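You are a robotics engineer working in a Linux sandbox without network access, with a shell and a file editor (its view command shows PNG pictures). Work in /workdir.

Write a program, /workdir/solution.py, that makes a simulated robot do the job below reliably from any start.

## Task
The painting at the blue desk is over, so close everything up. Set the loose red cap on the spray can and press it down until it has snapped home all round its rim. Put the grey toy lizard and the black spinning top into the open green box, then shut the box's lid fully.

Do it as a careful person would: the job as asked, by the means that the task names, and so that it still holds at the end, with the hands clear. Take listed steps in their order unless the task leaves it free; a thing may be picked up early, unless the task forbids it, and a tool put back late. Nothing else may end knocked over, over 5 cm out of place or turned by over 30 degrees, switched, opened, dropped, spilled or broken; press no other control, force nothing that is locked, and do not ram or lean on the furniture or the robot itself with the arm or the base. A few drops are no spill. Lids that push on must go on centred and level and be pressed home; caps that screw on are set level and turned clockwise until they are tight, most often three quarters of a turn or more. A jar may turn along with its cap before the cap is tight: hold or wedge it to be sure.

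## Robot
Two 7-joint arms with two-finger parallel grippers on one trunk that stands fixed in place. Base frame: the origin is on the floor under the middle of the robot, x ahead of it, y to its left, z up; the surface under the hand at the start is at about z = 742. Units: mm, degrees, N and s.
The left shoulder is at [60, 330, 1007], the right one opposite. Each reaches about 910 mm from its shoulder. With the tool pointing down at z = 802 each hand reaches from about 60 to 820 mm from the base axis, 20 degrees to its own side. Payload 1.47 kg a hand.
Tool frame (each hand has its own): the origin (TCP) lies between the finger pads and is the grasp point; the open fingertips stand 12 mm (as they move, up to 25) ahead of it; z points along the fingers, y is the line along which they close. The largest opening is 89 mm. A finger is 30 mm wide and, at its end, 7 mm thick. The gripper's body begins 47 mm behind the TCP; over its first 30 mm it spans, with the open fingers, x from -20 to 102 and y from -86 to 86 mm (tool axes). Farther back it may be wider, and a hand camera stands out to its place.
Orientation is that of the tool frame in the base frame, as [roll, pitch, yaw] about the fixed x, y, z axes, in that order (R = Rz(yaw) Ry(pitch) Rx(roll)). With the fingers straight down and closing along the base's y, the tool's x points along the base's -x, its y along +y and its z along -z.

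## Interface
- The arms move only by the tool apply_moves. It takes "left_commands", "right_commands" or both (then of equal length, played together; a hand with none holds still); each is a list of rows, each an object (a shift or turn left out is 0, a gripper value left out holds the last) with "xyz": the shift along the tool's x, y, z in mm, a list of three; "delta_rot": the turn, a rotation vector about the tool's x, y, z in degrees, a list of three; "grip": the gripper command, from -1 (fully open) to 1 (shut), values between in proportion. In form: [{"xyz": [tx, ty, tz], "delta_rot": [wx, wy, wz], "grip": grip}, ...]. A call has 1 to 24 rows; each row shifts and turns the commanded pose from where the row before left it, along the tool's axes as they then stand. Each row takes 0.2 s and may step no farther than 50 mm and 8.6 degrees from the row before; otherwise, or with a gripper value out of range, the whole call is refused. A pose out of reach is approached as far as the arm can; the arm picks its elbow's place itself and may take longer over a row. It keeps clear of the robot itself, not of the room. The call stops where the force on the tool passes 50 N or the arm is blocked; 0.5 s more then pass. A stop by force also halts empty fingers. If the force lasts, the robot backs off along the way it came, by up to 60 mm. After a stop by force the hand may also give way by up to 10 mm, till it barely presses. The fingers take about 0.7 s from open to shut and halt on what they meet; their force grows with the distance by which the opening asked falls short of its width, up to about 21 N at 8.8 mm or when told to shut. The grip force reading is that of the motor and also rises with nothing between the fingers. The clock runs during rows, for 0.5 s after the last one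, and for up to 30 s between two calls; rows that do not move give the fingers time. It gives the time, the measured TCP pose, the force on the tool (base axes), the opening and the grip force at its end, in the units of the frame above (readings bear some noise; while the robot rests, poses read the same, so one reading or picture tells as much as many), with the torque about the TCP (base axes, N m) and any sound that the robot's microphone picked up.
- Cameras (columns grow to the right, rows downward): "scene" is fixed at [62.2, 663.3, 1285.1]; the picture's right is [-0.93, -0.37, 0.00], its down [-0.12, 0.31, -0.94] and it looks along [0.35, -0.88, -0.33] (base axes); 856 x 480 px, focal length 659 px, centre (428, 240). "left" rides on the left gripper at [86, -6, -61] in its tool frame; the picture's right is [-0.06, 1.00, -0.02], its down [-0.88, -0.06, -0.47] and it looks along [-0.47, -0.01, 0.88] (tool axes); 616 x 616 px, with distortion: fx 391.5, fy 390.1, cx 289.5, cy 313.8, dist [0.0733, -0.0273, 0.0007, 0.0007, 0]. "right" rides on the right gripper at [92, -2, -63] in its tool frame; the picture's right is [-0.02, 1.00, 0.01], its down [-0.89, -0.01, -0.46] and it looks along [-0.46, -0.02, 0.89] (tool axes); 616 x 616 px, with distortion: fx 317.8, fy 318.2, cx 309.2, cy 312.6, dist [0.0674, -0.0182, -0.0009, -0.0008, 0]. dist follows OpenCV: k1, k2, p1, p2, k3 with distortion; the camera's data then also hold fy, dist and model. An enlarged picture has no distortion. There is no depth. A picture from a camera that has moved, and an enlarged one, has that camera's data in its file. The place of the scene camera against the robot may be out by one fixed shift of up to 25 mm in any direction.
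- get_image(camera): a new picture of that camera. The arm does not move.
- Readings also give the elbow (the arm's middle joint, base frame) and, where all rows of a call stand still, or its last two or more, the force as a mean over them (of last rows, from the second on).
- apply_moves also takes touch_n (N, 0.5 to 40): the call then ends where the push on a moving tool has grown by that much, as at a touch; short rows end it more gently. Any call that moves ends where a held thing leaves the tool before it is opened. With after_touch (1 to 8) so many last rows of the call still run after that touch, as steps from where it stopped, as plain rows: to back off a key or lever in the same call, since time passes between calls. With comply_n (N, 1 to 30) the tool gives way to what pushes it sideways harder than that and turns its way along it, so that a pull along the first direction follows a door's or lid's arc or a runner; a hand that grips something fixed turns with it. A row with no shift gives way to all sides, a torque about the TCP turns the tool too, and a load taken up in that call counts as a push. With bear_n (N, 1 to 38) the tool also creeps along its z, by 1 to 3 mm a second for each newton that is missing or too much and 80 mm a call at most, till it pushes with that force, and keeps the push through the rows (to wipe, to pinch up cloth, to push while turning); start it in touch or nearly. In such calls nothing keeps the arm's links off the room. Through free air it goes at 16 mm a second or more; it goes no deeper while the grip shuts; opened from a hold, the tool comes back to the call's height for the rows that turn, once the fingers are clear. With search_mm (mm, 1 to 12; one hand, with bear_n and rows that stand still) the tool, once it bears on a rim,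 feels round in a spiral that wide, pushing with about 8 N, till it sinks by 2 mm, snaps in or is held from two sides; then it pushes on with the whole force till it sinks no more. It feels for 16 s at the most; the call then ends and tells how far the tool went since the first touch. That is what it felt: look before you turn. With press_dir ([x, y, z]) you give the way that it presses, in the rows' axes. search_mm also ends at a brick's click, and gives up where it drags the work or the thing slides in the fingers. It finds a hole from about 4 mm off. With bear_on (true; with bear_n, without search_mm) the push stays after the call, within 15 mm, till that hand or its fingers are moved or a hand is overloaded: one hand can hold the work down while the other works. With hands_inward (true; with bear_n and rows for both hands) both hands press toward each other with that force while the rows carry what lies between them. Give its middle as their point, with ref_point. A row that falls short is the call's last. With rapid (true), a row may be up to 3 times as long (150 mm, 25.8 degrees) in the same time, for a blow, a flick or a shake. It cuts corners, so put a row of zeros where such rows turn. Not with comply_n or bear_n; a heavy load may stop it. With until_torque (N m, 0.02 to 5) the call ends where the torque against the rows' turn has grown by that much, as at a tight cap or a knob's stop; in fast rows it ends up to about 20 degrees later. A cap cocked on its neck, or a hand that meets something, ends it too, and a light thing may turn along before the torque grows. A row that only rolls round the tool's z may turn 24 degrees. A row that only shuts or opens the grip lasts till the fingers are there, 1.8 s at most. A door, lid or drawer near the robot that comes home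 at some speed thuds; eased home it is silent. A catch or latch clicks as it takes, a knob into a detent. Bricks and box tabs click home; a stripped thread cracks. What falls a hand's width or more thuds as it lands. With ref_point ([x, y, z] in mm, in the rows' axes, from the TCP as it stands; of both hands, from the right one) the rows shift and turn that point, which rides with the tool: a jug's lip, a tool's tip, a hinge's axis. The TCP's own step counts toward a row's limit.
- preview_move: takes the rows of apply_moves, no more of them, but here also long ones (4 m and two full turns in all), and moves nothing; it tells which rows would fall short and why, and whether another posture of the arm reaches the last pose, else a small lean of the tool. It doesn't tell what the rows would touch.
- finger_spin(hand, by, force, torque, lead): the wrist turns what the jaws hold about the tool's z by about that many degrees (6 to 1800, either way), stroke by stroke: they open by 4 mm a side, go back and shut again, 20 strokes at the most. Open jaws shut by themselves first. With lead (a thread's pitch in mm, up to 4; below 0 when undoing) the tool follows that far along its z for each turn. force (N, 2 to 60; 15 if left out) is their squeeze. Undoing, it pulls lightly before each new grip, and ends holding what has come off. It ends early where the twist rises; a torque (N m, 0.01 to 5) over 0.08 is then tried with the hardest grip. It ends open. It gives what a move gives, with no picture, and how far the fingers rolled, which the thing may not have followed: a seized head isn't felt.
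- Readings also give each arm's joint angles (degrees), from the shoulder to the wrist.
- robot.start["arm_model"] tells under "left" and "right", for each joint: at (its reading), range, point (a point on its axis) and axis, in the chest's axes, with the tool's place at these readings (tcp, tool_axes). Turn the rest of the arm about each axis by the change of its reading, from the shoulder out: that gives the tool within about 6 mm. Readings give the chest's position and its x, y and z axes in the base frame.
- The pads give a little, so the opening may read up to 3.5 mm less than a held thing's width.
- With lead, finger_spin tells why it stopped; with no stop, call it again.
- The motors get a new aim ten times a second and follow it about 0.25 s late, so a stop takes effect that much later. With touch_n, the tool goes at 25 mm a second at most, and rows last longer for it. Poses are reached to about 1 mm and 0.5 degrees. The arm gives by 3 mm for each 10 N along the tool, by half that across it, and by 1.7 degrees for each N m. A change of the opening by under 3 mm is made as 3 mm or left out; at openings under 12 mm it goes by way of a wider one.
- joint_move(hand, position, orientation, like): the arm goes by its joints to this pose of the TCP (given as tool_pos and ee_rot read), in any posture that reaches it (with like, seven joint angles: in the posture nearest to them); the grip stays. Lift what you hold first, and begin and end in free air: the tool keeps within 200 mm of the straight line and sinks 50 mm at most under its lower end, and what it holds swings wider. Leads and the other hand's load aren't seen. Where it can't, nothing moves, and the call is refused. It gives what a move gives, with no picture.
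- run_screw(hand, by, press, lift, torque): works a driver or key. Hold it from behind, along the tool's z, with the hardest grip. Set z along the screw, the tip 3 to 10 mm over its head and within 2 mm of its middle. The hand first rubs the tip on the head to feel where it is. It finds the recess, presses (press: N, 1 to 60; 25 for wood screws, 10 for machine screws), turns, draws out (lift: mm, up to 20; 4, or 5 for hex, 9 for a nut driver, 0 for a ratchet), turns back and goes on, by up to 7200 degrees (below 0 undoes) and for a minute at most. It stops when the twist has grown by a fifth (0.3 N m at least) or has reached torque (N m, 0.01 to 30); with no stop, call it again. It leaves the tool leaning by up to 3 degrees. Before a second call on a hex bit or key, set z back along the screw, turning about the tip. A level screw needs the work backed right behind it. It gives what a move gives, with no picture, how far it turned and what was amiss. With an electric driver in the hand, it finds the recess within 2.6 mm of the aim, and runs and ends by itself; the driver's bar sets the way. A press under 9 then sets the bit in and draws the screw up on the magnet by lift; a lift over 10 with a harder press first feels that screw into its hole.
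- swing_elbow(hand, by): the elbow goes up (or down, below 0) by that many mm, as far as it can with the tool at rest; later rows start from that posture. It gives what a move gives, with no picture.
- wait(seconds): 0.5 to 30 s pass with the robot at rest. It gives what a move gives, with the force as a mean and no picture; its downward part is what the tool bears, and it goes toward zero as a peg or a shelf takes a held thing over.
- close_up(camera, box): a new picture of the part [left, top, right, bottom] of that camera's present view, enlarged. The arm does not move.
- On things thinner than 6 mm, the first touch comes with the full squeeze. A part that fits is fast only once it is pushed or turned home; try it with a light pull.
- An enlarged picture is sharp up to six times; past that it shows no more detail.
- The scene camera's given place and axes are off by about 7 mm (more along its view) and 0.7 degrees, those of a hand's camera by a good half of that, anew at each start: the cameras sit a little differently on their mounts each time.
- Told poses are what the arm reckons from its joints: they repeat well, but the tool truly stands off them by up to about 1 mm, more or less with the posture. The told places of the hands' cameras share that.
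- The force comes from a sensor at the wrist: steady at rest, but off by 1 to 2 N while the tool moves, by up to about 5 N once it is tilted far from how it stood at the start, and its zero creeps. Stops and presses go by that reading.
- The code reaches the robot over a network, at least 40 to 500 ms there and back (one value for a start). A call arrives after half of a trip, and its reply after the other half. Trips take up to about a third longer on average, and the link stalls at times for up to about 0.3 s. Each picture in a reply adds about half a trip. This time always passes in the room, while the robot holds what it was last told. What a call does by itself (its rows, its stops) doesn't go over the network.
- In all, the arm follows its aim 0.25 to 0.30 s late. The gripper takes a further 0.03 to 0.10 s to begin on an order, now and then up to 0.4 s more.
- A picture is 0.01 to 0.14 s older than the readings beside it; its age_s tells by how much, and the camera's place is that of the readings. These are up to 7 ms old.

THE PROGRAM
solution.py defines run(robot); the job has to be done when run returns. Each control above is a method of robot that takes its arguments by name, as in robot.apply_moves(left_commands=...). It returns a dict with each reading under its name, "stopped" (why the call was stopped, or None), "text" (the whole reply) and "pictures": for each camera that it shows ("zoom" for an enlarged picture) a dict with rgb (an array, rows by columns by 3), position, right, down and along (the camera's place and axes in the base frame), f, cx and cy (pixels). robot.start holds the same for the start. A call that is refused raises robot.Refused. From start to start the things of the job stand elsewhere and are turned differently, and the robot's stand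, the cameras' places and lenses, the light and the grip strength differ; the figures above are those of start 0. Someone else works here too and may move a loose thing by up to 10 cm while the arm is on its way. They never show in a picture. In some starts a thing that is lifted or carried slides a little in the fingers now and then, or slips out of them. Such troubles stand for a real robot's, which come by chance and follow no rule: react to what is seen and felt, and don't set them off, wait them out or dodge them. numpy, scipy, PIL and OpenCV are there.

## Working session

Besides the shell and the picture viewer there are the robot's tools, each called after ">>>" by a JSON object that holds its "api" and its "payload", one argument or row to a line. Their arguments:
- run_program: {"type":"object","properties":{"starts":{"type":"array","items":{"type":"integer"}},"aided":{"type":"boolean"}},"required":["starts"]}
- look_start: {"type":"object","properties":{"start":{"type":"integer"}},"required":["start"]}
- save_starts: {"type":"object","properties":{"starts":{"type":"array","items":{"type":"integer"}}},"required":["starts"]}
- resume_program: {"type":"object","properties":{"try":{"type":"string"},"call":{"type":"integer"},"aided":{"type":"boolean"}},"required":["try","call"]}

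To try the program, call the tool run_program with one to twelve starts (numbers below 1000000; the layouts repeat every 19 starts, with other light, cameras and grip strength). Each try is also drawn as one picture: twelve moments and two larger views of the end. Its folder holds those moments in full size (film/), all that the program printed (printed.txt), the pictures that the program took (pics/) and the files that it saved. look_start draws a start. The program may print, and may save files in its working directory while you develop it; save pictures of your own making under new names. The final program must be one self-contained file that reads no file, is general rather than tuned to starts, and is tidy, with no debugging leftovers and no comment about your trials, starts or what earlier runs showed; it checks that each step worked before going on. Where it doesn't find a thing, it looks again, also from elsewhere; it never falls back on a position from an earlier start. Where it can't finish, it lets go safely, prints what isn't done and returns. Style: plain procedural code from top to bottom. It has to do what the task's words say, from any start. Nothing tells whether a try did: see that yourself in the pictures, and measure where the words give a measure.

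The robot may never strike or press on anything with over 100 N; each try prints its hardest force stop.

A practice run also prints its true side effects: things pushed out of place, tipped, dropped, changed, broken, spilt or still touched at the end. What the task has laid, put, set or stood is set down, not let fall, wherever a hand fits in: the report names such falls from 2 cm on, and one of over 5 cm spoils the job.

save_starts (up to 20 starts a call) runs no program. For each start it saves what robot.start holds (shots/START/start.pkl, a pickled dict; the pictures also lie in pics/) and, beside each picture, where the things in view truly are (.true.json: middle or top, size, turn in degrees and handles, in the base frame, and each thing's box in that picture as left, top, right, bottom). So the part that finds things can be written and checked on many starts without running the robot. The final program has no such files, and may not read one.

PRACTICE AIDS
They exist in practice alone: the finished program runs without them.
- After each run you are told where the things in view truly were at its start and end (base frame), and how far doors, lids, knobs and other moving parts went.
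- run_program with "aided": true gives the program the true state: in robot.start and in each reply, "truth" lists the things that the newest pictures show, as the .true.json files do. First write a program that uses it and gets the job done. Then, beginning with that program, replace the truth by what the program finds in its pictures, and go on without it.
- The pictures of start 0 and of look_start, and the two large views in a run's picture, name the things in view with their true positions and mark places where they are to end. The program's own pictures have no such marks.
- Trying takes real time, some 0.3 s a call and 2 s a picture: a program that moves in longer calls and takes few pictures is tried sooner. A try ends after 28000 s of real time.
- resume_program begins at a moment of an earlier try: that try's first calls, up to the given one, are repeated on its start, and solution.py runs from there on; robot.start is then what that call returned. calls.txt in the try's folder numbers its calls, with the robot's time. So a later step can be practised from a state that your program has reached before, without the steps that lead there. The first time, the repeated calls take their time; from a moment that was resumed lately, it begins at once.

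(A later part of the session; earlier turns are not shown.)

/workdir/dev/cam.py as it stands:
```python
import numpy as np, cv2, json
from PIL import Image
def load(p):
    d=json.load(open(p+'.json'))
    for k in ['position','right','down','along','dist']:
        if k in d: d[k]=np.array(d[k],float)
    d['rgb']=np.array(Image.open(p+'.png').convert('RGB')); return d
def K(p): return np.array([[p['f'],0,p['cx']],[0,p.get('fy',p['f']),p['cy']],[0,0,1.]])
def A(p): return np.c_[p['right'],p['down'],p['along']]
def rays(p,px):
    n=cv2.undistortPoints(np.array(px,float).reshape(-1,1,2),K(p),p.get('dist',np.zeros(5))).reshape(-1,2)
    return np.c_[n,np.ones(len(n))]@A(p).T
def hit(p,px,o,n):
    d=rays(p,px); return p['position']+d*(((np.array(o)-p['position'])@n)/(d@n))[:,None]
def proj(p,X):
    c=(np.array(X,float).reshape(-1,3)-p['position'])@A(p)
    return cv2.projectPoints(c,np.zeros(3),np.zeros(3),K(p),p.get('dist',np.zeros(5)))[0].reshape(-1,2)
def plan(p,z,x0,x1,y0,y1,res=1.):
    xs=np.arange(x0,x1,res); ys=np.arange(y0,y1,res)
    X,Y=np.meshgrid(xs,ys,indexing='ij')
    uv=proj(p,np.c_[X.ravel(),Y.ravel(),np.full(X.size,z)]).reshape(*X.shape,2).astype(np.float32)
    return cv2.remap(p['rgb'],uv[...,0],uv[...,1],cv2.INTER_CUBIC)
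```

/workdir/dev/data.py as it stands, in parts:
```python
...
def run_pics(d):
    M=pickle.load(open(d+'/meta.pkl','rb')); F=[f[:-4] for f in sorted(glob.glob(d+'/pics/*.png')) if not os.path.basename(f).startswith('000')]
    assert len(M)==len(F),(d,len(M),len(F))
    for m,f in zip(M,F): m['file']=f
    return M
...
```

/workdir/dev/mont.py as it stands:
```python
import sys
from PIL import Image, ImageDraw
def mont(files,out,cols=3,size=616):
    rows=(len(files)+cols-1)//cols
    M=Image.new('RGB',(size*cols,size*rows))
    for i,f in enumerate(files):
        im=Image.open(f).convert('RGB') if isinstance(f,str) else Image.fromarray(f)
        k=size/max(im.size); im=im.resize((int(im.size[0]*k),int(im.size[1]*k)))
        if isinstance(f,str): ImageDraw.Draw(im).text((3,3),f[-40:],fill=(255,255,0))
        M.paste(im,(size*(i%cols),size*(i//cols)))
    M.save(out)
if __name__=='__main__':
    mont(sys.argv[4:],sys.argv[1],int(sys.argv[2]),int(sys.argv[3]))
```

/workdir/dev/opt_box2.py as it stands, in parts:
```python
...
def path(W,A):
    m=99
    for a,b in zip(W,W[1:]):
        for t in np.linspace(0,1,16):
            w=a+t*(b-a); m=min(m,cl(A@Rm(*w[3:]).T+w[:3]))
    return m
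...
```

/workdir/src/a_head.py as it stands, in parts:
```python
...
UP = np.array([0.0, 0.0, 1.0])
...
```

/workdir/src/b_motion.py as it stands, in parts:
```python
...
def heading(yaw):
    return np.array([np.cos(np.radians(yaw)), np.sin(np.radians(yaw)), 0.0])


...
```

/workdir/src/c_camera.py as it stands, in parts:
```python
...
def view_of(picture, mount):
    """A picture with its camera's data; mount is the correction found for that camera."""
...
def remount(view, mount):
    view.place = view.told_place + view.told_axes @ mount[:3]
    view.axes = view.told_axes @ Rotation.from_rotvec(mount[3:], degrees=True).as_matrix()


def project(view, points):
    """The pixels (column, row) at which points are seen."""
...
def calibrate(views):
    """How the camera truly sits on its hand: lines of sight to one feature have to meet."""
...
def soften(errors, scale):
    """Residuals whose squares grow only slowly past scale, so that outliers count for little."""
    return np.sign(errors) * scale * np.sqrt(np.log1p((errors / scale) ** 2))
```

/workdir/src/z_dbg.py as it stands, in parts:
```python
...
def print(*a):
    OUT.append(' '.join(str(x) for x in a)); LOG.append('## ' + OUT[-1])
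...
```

```bash
cd /workdir; cat src/z_dbg.py dev/data.py dev/lg.py; ls runs; ls runs/015_start1 runs/015_start1/pics | head -100
```

```text
import pickle as _pk, traceback as _tb
T = {}; META = []; NCALL = [0]; LOG = []
def brief(n):
    t = T.get(n)
    return t and ' '.join(str(int(x)) for x in t['centre']) + ''.join(f' {k[0]}{t[k]:g}' for k in ('tilt', 'yaw', 'now') if k in t)
def _take(r):
    L = r.get('truth') or []
    for t in L:
        n = t['name']
        if n == 'toy lizard':
            both = [u for u in L if u['name'] == n]
            if len(both) == 2 and 'black' not in T: n = 'grey' if t['centre'][0] == max(u['centre'][0] for u in both) else 'black'
            elif 'black' in T: n = 'black' if np.linalg.norm(np.subtract(t['centre'], T['black']['centre'])) < 10 else 'grey'
            else: continue
        T[n] = t
class _Spy:
    def __init__(s, robot):
        s.r = robot; s.start = robot.start; s.Refused = robot.Refused; _take(robot.start); s.last = {}
    def __getattr__(s, name):
        def f(**kw):
            r = getattr(s.r, name)(**kw); NCALL[0] += 1; _take(r)
            h = kw.get('hand') or kw.get('camera') or ('left' if 'left_commands' in kw else 'right')
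            line = f'{NCALL[0]} {name} {h} '
            if h + '_tool_pos' in r:
                line += f"t{r.get('clock')} {r[h+'_tool_pos']} {r[h+'_ee_rot']} w{r[h+'_grip_width']} F{r[h+'_wrist_force']} q{[int(x) for x in r[h+'_joint angles']]} e{[int(x) for x in r[h+'_elbow']]} {(r['stopped'] or '')[:40]} {r.get('heard') or ''}"
            for n in ('lid', 'spray can', 'grey', 'black', 'spinning top', 'green parts box', 'green parts box lid', 'nozzle tray', 'black tray'):
                b = brief(n)
                if b != s.last.get(n): line += f' | {n}: {b}'; s.last[n] = b
            LOG.append(line)
            return r
        return f
_run = run
_print = print
OUT = []
def print(*a):
    OUT.append(' '.join(str(x) for x in a)); LOG.append('## ' + OUT[-1])
def run(robot):
    try: _run(_Spy(robot))
    except Exception: print(_tb.format_exc()[-600:])
    finally:
        open('out.txt', 'w').write('\n'.join(OUT) + '\n'); open('log.txt', 'w').write('\n'.join(LOG) + '\n'); _pk.dump(META, open('meta.pkl', 'wb'))
import sys,glob,pickle,os,json,time; sys.path.insert(0,'/workdir/dev')
import numpy as np, cv2
from cam import load
from mont import mont
np.set_printoptions(precision=1,suppress=True,linewidth=200)
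def run_pics(d):
    M=pickle.load(open(d+'/meta.pkl','rb')); F=[f[:-4] for f in sorted(glob.glob(d+'/pics/*.png')) if not os.path.basename(f).startswith('000')]
    assert len(M)==len(F),(d,len(M),len(F))
    for m,f in zip(M,F): m['file']=f
    return M
DEBUG=True
for f in sorted(glob.glob('/workdir/src/[abc]_*.py')):
    if 'truth' not in f: exec(compile(open(f).read(),f,'exec'))
import sys,re
L=open(sys.argv[1]+'/log.txt').read().split('\n'); pat=sys.argv[2]; b,a=int(sys.argv[3]),int(sys.argv[4]); k=int(sys.argv[5]) if len(sys.argv)>5 else 0
i=[j for j,l in enumerate(L) if re.search(pat,l)][k]
for l in L[max(0,i-b):i+a+1]:
    l=l.replace('apply_moves ','').replace(', ',' ').replace('get_image','img').replace('right','R').replace('left','L').replace('spinning ','').replace('green parts ','').replace('stopped in row','STOP')
    if l.split()[1:2]==['img'] and '|' not in l: continue
    print(re.sub(r' t[\d.]+ \[',' [',l)[:230])
002_start0
003_start5
004_start5
005_start0
006_start0
007_start0
008_start0
011_start0
012_start0
013_start0
013_start1
014_start14
014_start16
014_start2
014_start3
015_start0
015_start1
015_start10
015_start11
015_start14
015_start4
015_start5
015_start6
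runs/015_start1:
calls.txt
film
film.png
log.txt
meta.pkl
out.txt
pics
printed.txt
solution.py

runs/015_start1/pics:
000_left.json
000_left.png
000_right.json
000_right.png
000_scene.json
000_scene.png
007_left.json
007_left.png
010_left.json
010_left.png
012_left.json
012_left.png
015_left.json
015_left.png
017_left.json
017_left.png
020_left.json
020_left.png
023_left.json
023_left.png
026_left.json
026_left.png
029_left.json
029_left.png
033_left.json
033_left.png
035_left.json
035_left.png
038_left.json
038_left.png
053_left.json
053_left.png
080_left.json
080_left.png
082_left.json
082_left.png
089_right.json
089_right.png
091_right.json
091_right.png
093_right.json
093_right.png
096_right.json
096_right.png
098_right.json
098_right.png
100_right.json
100_right.png
104_right.json
104_right.png
106_right.json
106_right.png
108_right.json
108_right.png
111_right.json
111_right.png
113_right.json
113_right.png
117_right.json
117_right.png
121_right.json
121_right.png
125_right.json
125_right.png
129_right.json
129_right.png
132_right.json
132_right.png
141_right.json
141_right.png
145_right.json
145_right.png
147_right.json
147_right.png
150_right.json
150_right.png
152_right.json
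152_right.png
155_right.json
155_right.png
159_right.json
159_right.png
162_right.json
162_right.png
165_right.json
165_right.png
169_right.json
169_right.png
```

```bash
cd /workdir; cat dev/cam.py dev/mont.py; cat > dev/t_cal.py <<'E'
from data import *
import sys
out={}
for d in sorted(glob.glob('/workdir/runs/015_*')):
    M=run_pics(d)
    for hand in ('left','right'):
        V=[view_of(load(m['file']),np.zeros(6)) for m in M if m['hand']==hand and m['tag']=='survey']
        t=time.time(); print(os.path.basename(d),hand,len(V),end=' ')
        out[d,hand]=calibrate(V)
        print('   %.1fs'%(time.time()-t))
pickle.dump(out,open('/workdir/dev/mounts.pkl','wb'))
E
cd dev; python t_cal.py
```

```text
import numpy as np, cv2, json
from PIL import Image
def load(p):
    d=json.load(open(p+'.json'))
    for k in ['position','right','down','along','dist']:
        if k in d: d[k]=np.array(d[k],float)
    d['rgb']=np.array(Image.open(p+'.png').convert('RGB')); return d
def K(p): return np.array([[p['f'],0,p['cx']],[0,p.get('fy',p['f']),p['cy']],[0,0,1.]])
def A(p): return np.c_[p['right'],p['down'],p['along']]
def rays(p,px):
    n=cv2.undistortPoints(np.array(px,float).reshape(-1,1,2),K(p),p.get('dist',np.zeros(5))).reshape(-1,2)
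    return np.c_[n,np.ones(len(n))]@A(p).T
def hit(p,px,o,n):
    d=rays(p,px); return p['position']+d*(((np.array(o)-p['position'])@n)/(d@n))[:,None]
def proj(p,X):
    c=(np.array(X,float).reshape(-1,3)-p['position'])@A(p)
    return cv2.projectPoints(c,np.zeros(3),np.zeros(3),K(p),p.get('dist',np.zeros(5)))[0].reshape(-1,2)
def plan(p,z,x0,x1,y0,y1,res=1.):
    xs=np.arange(x0,x1,res); ys=np.arange(y0,y1,res)
    X,Y=np.meshgrid(xs,ys,indexing='ij')
    uv=proj(p,np.c_[X.ravel(),Y.ravel(),np.full(X.size,z)]).reshape(*X.shape,2).astype(np.float32)
    return cv2.remap(p['rgb'],uv[...,0],uv[...,1],cv2.INTER_CUBIC)
import sys
from PIL import Image, ImageDraw
def mont(files,out,cols=3,size=616):
    rows=(len(files)+cols-1)//cols
    M=Image.new('RGB',(size*cols,size*rows))
    for i,f in enumerate(files):
        im=Image.open(f).convert('RGB') if isinstance(f,str) else Image.fromarray(f)
        k=size/max(im.size); im=im.resize((int(im.size[0]*k),int(im.size[1]*k)))
        if isinstance(f,str): ImageDraw.Draw(im).text((3,3),f[-40:],fill=(255,255,0))
        M.paste(im,(size*(i%cols),size*(i//cols)))
    M.save(out)
if __name__=='__main__':
    mont(sys.argv[4:],sys.argv[1],int(sys.argv[2]),int(sys.argv[3]))
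015_start0 left 6 cal 1254 1065 0.07 [ 0.2 -2.   6.9] [-1.2  2.1  1.1] [30, 150, 49, 26, 14, 50, 150, 150, 103, 150] 0.56
   2.6s
015_start0 right 6 cal 1143 888 0.09 [ 1.2  1.9 -0.7] [-0.  -2.   3.9] [67, 13, 6, 14, 33, 83, 19, 32, 140, 141] 0.36
   2.2s
015_start1 left 6 cal 1688 1605 0.07 [1.7 2.1 2.8] [-2.6  0.7  1.4] [143, 150, 150, 6, 5, 150, 150, 150, 150, 150] 0.23
   2.9s
015_start1 right 6 cal 1184 872 0.11 [-2.8  0.6  6.4] [ 2.5  0.4 -1.2] [129, 25, 20, 12, 52, 141, 18, 12, 150, 149] 0.56
   2.7s
015_start10 left 6 cal 746 339 0.16 [-1.6  4.8 -3.9] [ 0.7 -0.5  2.1] [54, 150, 51, 22, 19, 51, 31, 43, 32, 76] 0.71
   2.5s
015_start10 right 6 cal 769 469 0.15 [-0.  -1.2 -1.9] [ 2.6 -1.   0. ] [50, 12, 5, 10, 28, 59, 26, 21, 74, 84] 0.41
   2.3s
015_start11 left 6 cal 1414 1251 0.08 [-4.  -1.4  0.3] [0.9 0.6 0.5] [118, 150, 150, 10, 7, 150, 150, 150, 40, 150] 0.34
   2.9s
015_start11 right 6 cal 943 634 0.08 [-1.7  4.3  2.6] [-2.   2.1  2.5] [75, 11, 11, 17, 26, 96, 15, 16, 147, 113] 0.35
   2.4s
015_start14 left 6 cal 1513 1337 0.08 [ 2.1 -1.3  1. ] [-0.6  2.9  2.6] [150, 150, 150, 28, 11, 150, 150, 150, 56, 150] 0.23
   3.0s
015_start14 right 6 cal 1430 1216 0.1 [ 2.7 -1.5 -5.8] [-1.6 -1.4 -1.6] [84, 46, 21, 12, 50, 126, 54, 37, 121, 150] 0.31
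   2.9s
015_start4 left 6 cal 1497 1326 0.07 [ 0.1  1.6 -2.8] [2.4 3.6 1.7] [150, 150, 150, 10, 9, 150, 150, 150, 60, 150] 0.35
   2.9s
015_start4 right 6 cal 820 554 0.11 [-4.7 -0.7  8. ] [ 2.1  1.  -0.3] [54, 17, 12, 11, 29, 65, 15, 16, 101, 91] 0.46
   2.7s
015_start5 left 6 cal 1523 1328 0.06 [-4.7  4.  -2. ] [-1.8 -1.1 -1.3] [134, 150, 94, 22, 12, 144, 150, 150, 108, 150] 0.32
   2.5s
015_start5 right 6 cal 861 556 0.09 [-2.5  2.2  4.8] [-1.2 -2.7  2.1] [42, 15, 15, 7, 18, 80, 23, 23, 88, 105] 0.37
   2.5s
015_start6 left 6 cal 989 727 0.08 [-1.   2.7 -1.5] [-2.8  1.  -0.3] [126, 150, 63, 18, 13, 90, 69, 57, 51, 109] 0.4
   2.1s
015_start6 right 6 cal 593 360 0.1 [-0.9  0.6 -1.2] [-1.3 -5.4  0.1] [26, 6, 9, 5, 10, 48, 18, 16, 47, 44] 0.4
   2.0s
```

```bash
cd /workdir/dev; cat > show.py <<'E'
from data import *
# show.py run tagregex [hand] [cols] [size]
import re
F=[]
for d in sys.argv[1].split(','):
    M=run_pics('/workdir/runs/'+d)
    F+=[m['file']+'.png' for m in M if re.search(sys.argv[2],m['hand']+':'+m['tag'])]
mont(F,'/workdir/v/a.png',int(sys.argv[3]),int(sys.argv[4])); print(len(F))
E
python show.py 015_start4 'left' 4 400
```

```text
22
```

View /workdir/v/a.png

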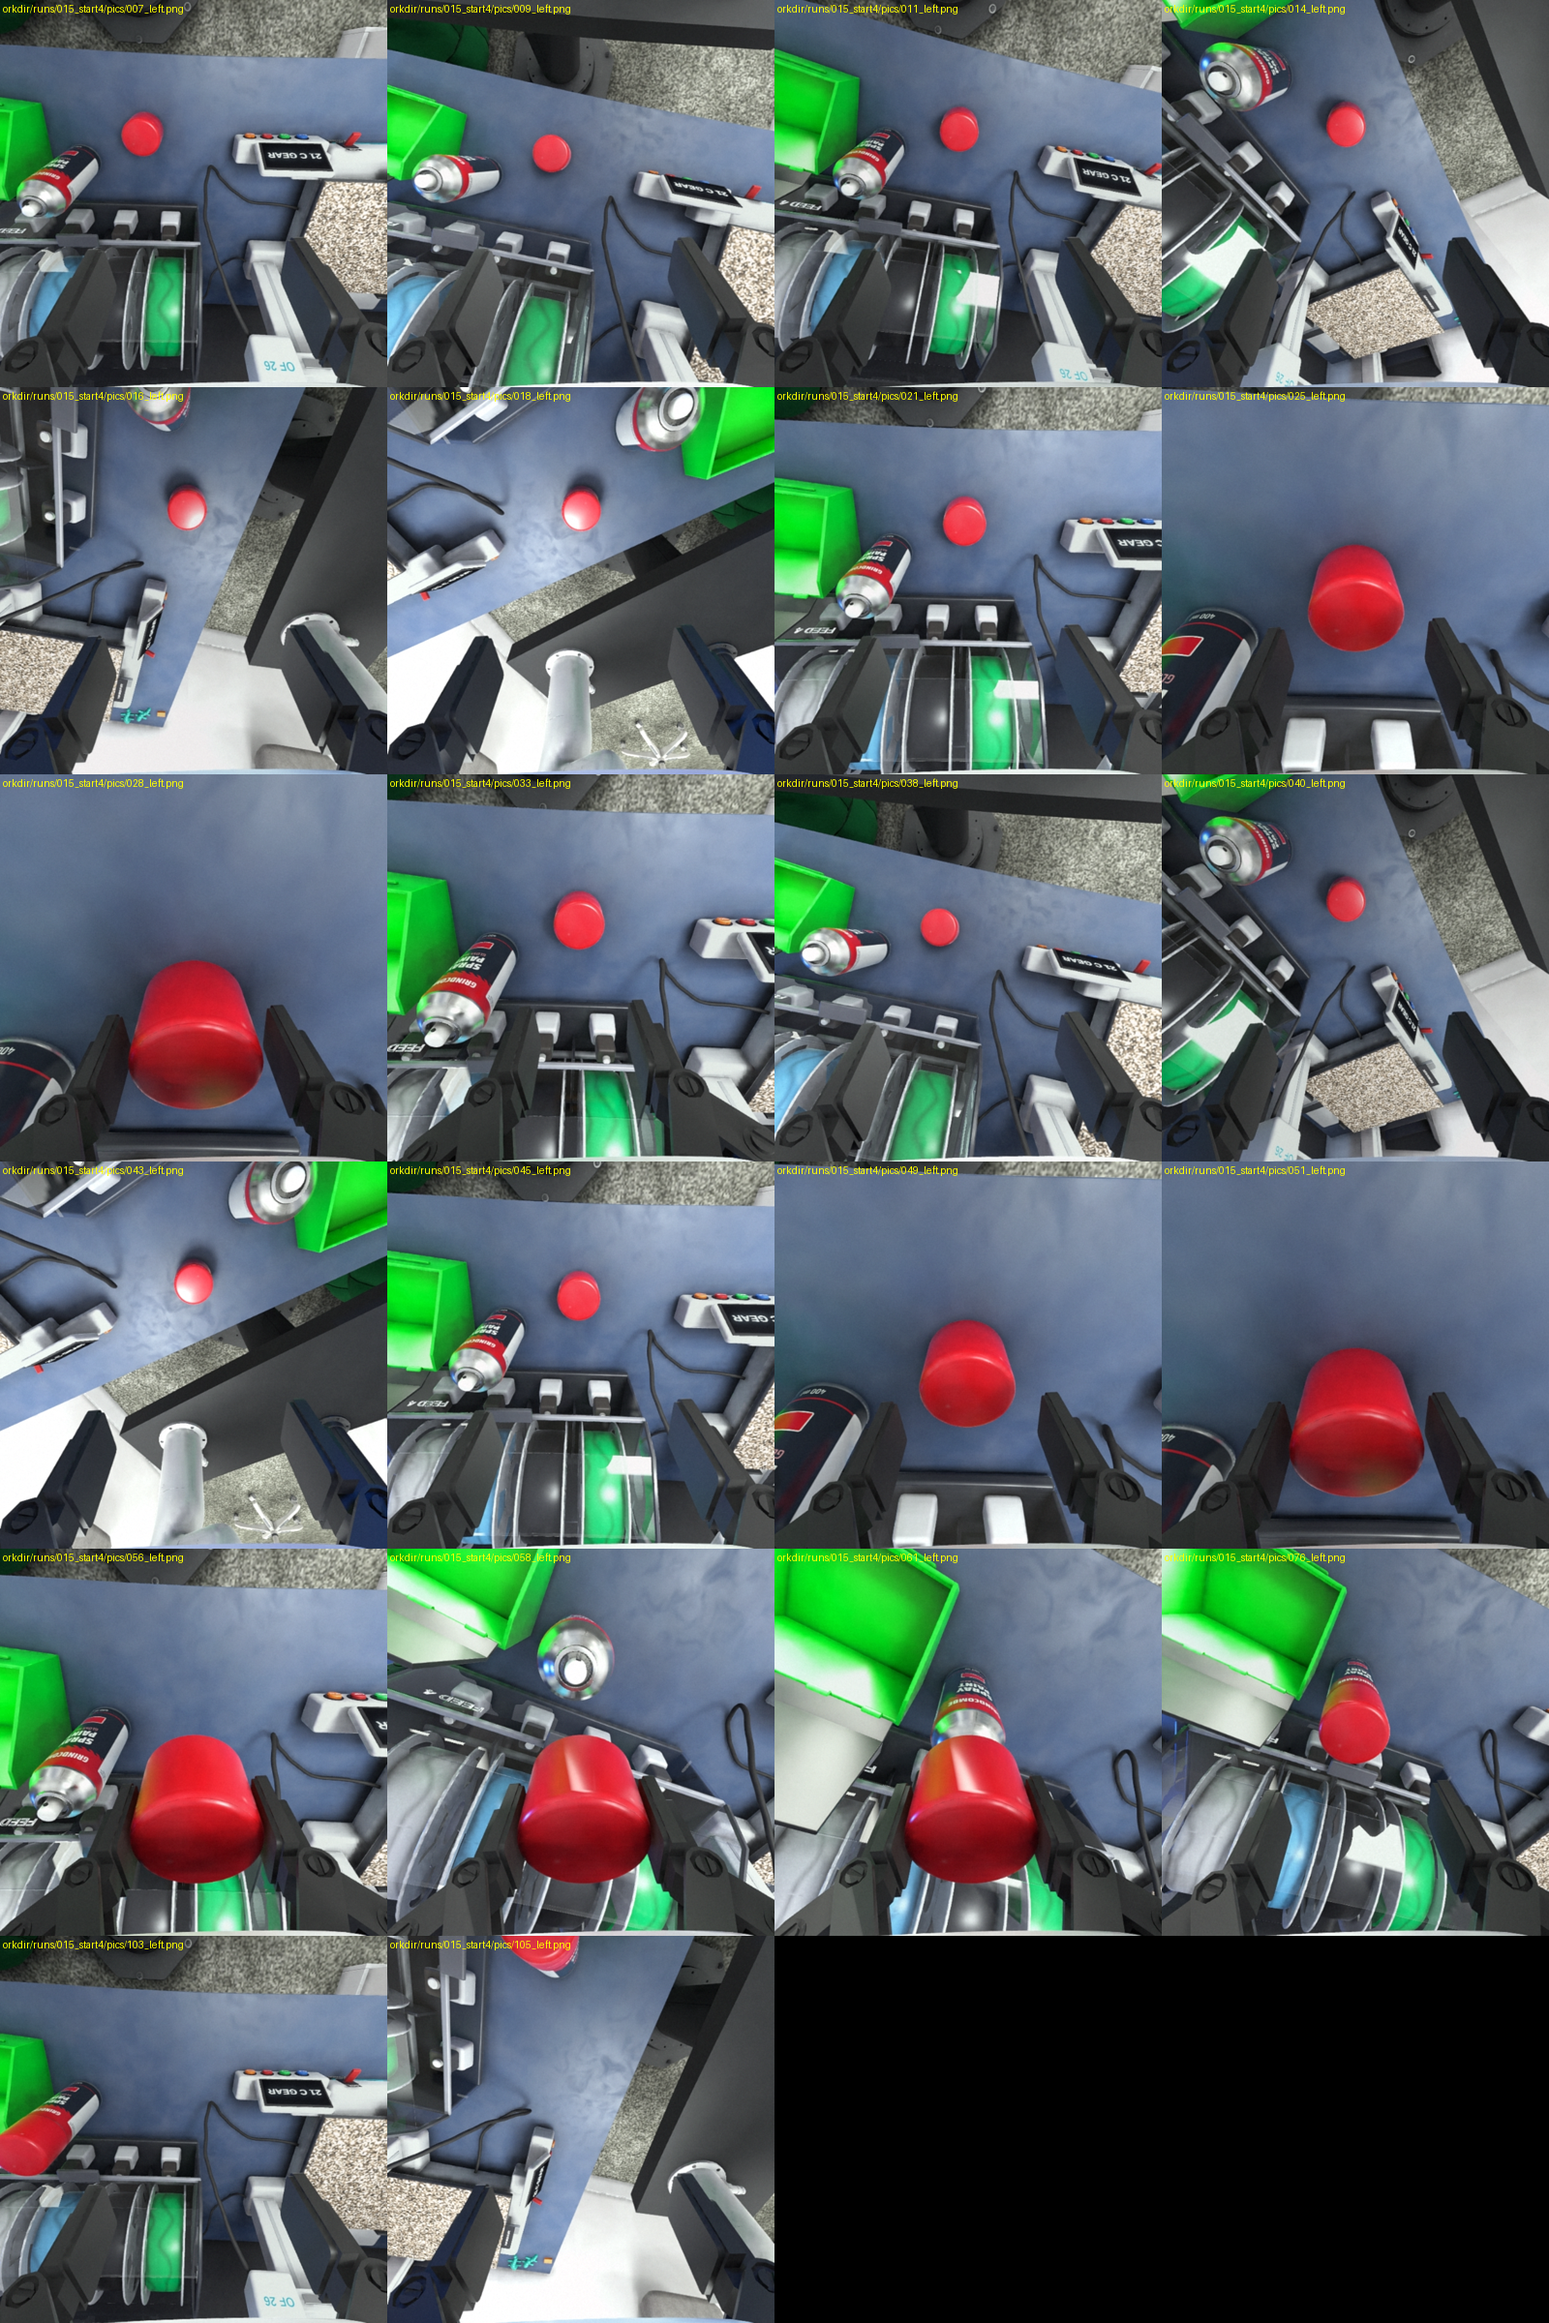

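```bash
cd /workdir/dev; cat > t_cap0.py <<'E'
from data import *
MO=pickle.load(open('mounts.pkl','rb'))
AROUND=np.array([heading(a) for a in range(0,360,10)])
def redness(rgb):
    r,g,b=np.moveaxis(cv2.GaussianBlur(np.float32(rgb),(0,0),1),2,0)
    return r-np.maximum(g,b)>12+0.17*r
def blob(view,mask,point):
    n,lab=cv2.connectedComponents(np.uint8(mask))
    px=project(view,point).round().astype(int)
    ok=(px>=0).all(1)&(px<616).all(1)
    c=np.bincount(lab[px[ok,1],px[ok,0]],minlength=2)[1:]
    if c.max()<.3*len(px): return None
    P=cv2.convexHull(np.argwhere(lab==c.argmax()+1)[:,::-1].astype(np.int32))[:,0]
    d=P@AROUND[:,:2].T; e=P[d.argmax(0)]
    return d.max(0)+.3,(e>1).all(1)&(e<614).all(1)
def model(c,D,p):
    rt,zt,rr,dome=p
    prof=[(.5,0)]+[(rt-rr+rr*np.cos(a),zt-rr+rr*np.sin(a)) for a in np.linspace(0,np.pi/2,5)]+[(0.2,zt+dome)]
    return np.concatenate([c+D*(r*AROUND+z*UP) for r,z in prof])
S=[]
for d in sorted(glob.glob('/workdir/runs/015_*')):
    M=run_pics(d); V=[]
    T=M[5]['truth']; c=np.array(T['lid']['centre'],float); c[2]=T['lid']['foot_top_z'][0]; D=T['lid']['size'][0]
    for m in M:
        if m['tag']=='cap_held' or m['tag']=='lost': break
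        v=view_of(load(m['file']),MO[d,'left']); b=blob(v,redness(v.rgb),c+25*UP+15*AROUND)
        if b is not None: V.append((v,b,m['tag']))
    S.append((d,c,D,V,T['lid']))
print(S[0][4])
def res(q,V,p):
    X=model(q[:3],q[3],p)
    return np.concatenate([((project(v,X)@AROUND[:,:2].T).max(0)-b[0])[b[1]] for v,b,t in V])
def allres(x):
    return soften(np.concatenate([res(x[4+4*i:8+4*i],s[3],x[:4]) for i,s in enumerate(S)]),1.5)
x=least_squares(allres,np.r_[.48,.77,.06,.01,np.concatenate([np.r_[s[1],s[2]] for s in S])],x_scale=np.r_[[.02]*4,[1]*4*len(S)]).x
p=x[:4]; print((p*1000).round())
for d,c,D,V,_ in S:
    o=[]
    for mount in (MO[d,'left'],np.zeros(6)):
      for v,b,t in V: remount(v,mount)
      for tags in (['survey'],['survey','cap_high','cap_low'],['cap_at']):
        W=[v for v in V if v[2] in tags]
        r=least_squares(lambda q:np.r_[soften(res(q,W,p),1.5),(q[3]-D)*(10 if len(W)==1 else 0)],np.r_[c,D])
        o.append(str(r.x-np.r_[c,D])+' %.2f'%np.median(np.abs(r.fun)))
    print(d[-7:],len(V),*o[:4])
E
python t_cap0.py
```

```text
{'name': 'lid', 'centre': [453.0, 137.0, 766.0], 'size': [64.0, 64.0, 50.0], 'yaw': -96.0, 'tilt': 0, 'foot_top_z': [742.0, 791.0]}
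[509. 815.  97.  31.]
_start0 9 [-0.   0.8  0.9 -1.7] 0.42 [-0.4  1.  -0.1 -0.9] 0.65 [ 0.5  1.4 -0.6 -0. ] 0.56 [ 2.   0.4 -0.4 -0.1] 0.90
_start1 9 [ 0.3 -0.3  0.3 -1. ] 0.25 [ 0.5 -0.3 -1.2 -1. ] 0.34 [ 2.6  0.4 -3.6 -0. ] 0.67 [  4.2  -4.2 -15.7   1.7] 1.18
start10 9 [-0.3  0.9 -1.1 -3.5] 0.49 [-0.5  2.1 -4.9 -2.9] 0.55 [ 1.4  3.3 -9.7 -0. ] 0.61 [ -2.3   2.5 -12.3  -2.6] 0.74
start11 9 [ 0.3 -0.4 -1.3 -0.4] 0.38 [ 0.5  0.2 -1.6 -0.5] 0.49 [ 3.   0.2 -2.6 -0. ] 0.66 [-0.1  3.2  3.  -0.7] 0.91
start14 9 [-0.1 -0.4  2.2 -0.2] 0.41 [ 0.6 -0.1 -0.6 -0. ] 0.50 [ 2.2  0.4 -1.5 -0. ] 0.45 [ 0.5 -4.1  7.7 -0.6] 0.91
_start4 9 [ 0.2  0.6  3.9 -2.6] 0.36 [ 0.5  0.2 -0.4 -1.8] 0.51 [ 3.3 -0.3 -5.5 -0. ] 0.43 [ 1.3 -0.7  7.8 -3.4] 1.04
_start5 9 [-1.2  0.2  1.8 -2.6] 0.41 [-0.4  0.3 -0.4 -2.7] 0.64 [ 5.1  0.2 -6.4 -0. ] 0.34 [ -2.2   4.3 -17.7   0.3] 1.42
_start6 9 [-0.6  0.   1.3 -2.3] 0.39 [-0.5  0.7  0.1 -1.8] 0.43 [ 1.8  1.5 -2.6 -0. ] 0.39 [ -0.5   1.9 -14.6  -0.2] 0.68
```

```bash
cd /workdir/dev; cat >> t_cap0.py <<'E'
ims=[]
for d,c,D,V,_ in S[1:7]:
    v=[v for v,b,t in V if t=='cap_at'][0]; remount(v,MO[d,'left'])
    im=cv2.resize(v.rgb,None,fx=2,fy=2,interpolation=cv2.INTER_CUBIC)
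    cs,_=cv2.findContours(np.uint8(redness(v.rgb)),cv2.RETR_EXTERNAL,cv2.CHAIN_APPROX_NONE)
    for q in np.concatenate(cs)[::4,0]: cv2.circle(im,tuple(int(a) for a in q*2),0,(255,255,0),-1)
    X=np.concatenate([c+D*(r*AROUND+z*UP) for r,z in [(.5,0),(.5,.7)]])
    for q in project(v,X): cv2.circle(im,tuple(int(a) for a in q*2+1),1,(0,255,0),-1)
    ims.append(im[560:1120,340:900])
mont(ims,'/workdir/v/a.png',3,520)
E
python t_cap0.py >/dev/null
```

```text
(no output)
```

View /workdir/v/a.png

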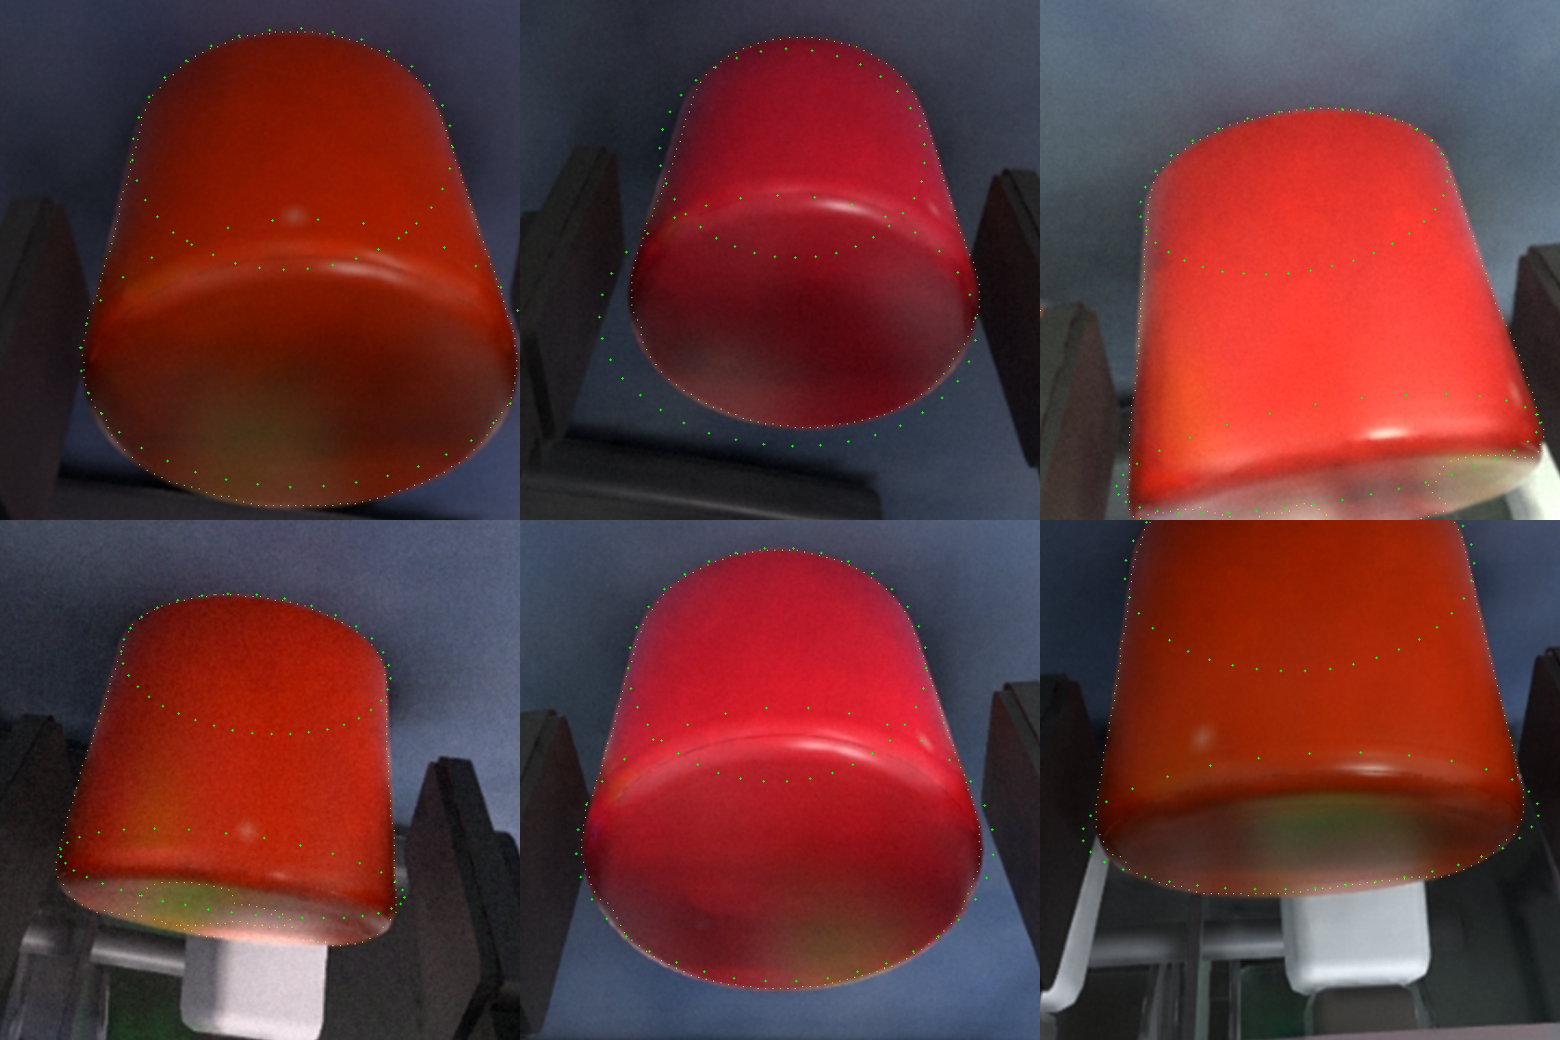

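```bash
cd /workdir/dev; grep -H "cap width" ../runs/015*/out.txt | cut -c9-; python - <<'E'
from data import *
for d in sorted(glob.glob('/workdir/runs/015_*')):
    M=run_pics(d); T=M[5]['truth']; p=load(M[5]['file']); print(d[-7:],T['lid']['size'],T['lid']['foot_top_z'],T['spray can']['size'],p['f'],p['dist']*100,[m['truth']['lid']['centre'] for m in M if m['tag']=='cap_at'], T['lid']['centre'])
E
python show.py 015_start10 'survey' 4 400
```

```text
015_start0/out.txt:cap width 62.9 64.0
015_start1/out.txt:cap width 60.1 61.0
015_start10/out.txt:cap width 60.8 62.0
015_start11/out.txt:cap width 60.8 61.0
015_start14/out.txt:cap width 60.7 61.0
015_start4/out.txt:cap width 60.8 62.0
015_start4/out.txt:cap width 60.8 62.0
015_start5/out.txt:cap width 66.9 68.0
015_start6/out.txt:cap width 70.3 71.0
015_start6/out.txt:cap width 70.3 71.0
_start0 [64.0, 64.0, 50.0] [742.0, 791.0] [64.0, 64.0, 172.0] 391.5 [ 7.3 -2.7  0.1  0.1  0. ] [[453.0, 137.0, 766.0]] [453.0, 137.0, 766.0]
_start1 [61.0, 61.0, 48.0] [742.0, 790.0] [61.0, 61.0, 165.0] 366.7 [ 6.6 -1.9 -0.   0.1  0. ] [[463.0, 42.0, 766.0]] [463.0, 42.0, 766.0]
start10 [62.0, 62.0, 48.0] [751.0, 799.0] [62.0, 62.0, 166.0] 310.3 [10.  -1.9 -0.1 -0.1  0. ] [[345.0, 201.0, 775.0]] [345.0, 201.0, 775.0]
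start11 [61.0, 61.0, 48.0] [742.0, 790.0] [61.0, 61.0, 165.0] 323.8 [10.  -1.8 -0.1  0.   0. ] [[446.0, 84.0, 766.0]] [446.0, 84.0, 766.0]
start14 [61.0, 61.0, 48.0] [747.0, 795.0] [61.0, 61.0, 166.0] 301.7 [ 5.9 -0.2 -0.  -0.   0. ] [[517.0, 198.0, 771.0]] [517.0, 198.0, 771.0]
_start4 [62.0, 62.0, 48.0] [750.0, 799.0] [62.0, 62.0, 168.0] 353.5 [ 9.6 -3.9  0.1  0.   0. ] [[391.0, 81.0, 775.0], [391.0, 82.0, 775.0]] [391.0, 81.0, 775.0]
_start5 [68.0, 68.0, 53.0] [742.0, 795.0] [68.0, 68.0, 184.0] 353.7 [ 5.6 -0.7 -0.1  0.2  0. ] [[481.0, 130.0, 769.0]] [481.0, 130.0, 769.0]
_start6 [71.0, 71.0, 55.0] [750.0, 806.0] [71.0, 71.0, 192.0] 302.1 [10.  -3.1  0.2  0.1  0. ] [[420.0, 164.0, 778.0], [414.0, 168.0, 778.0]] [420.0, 164.0, 778.0]
12
```

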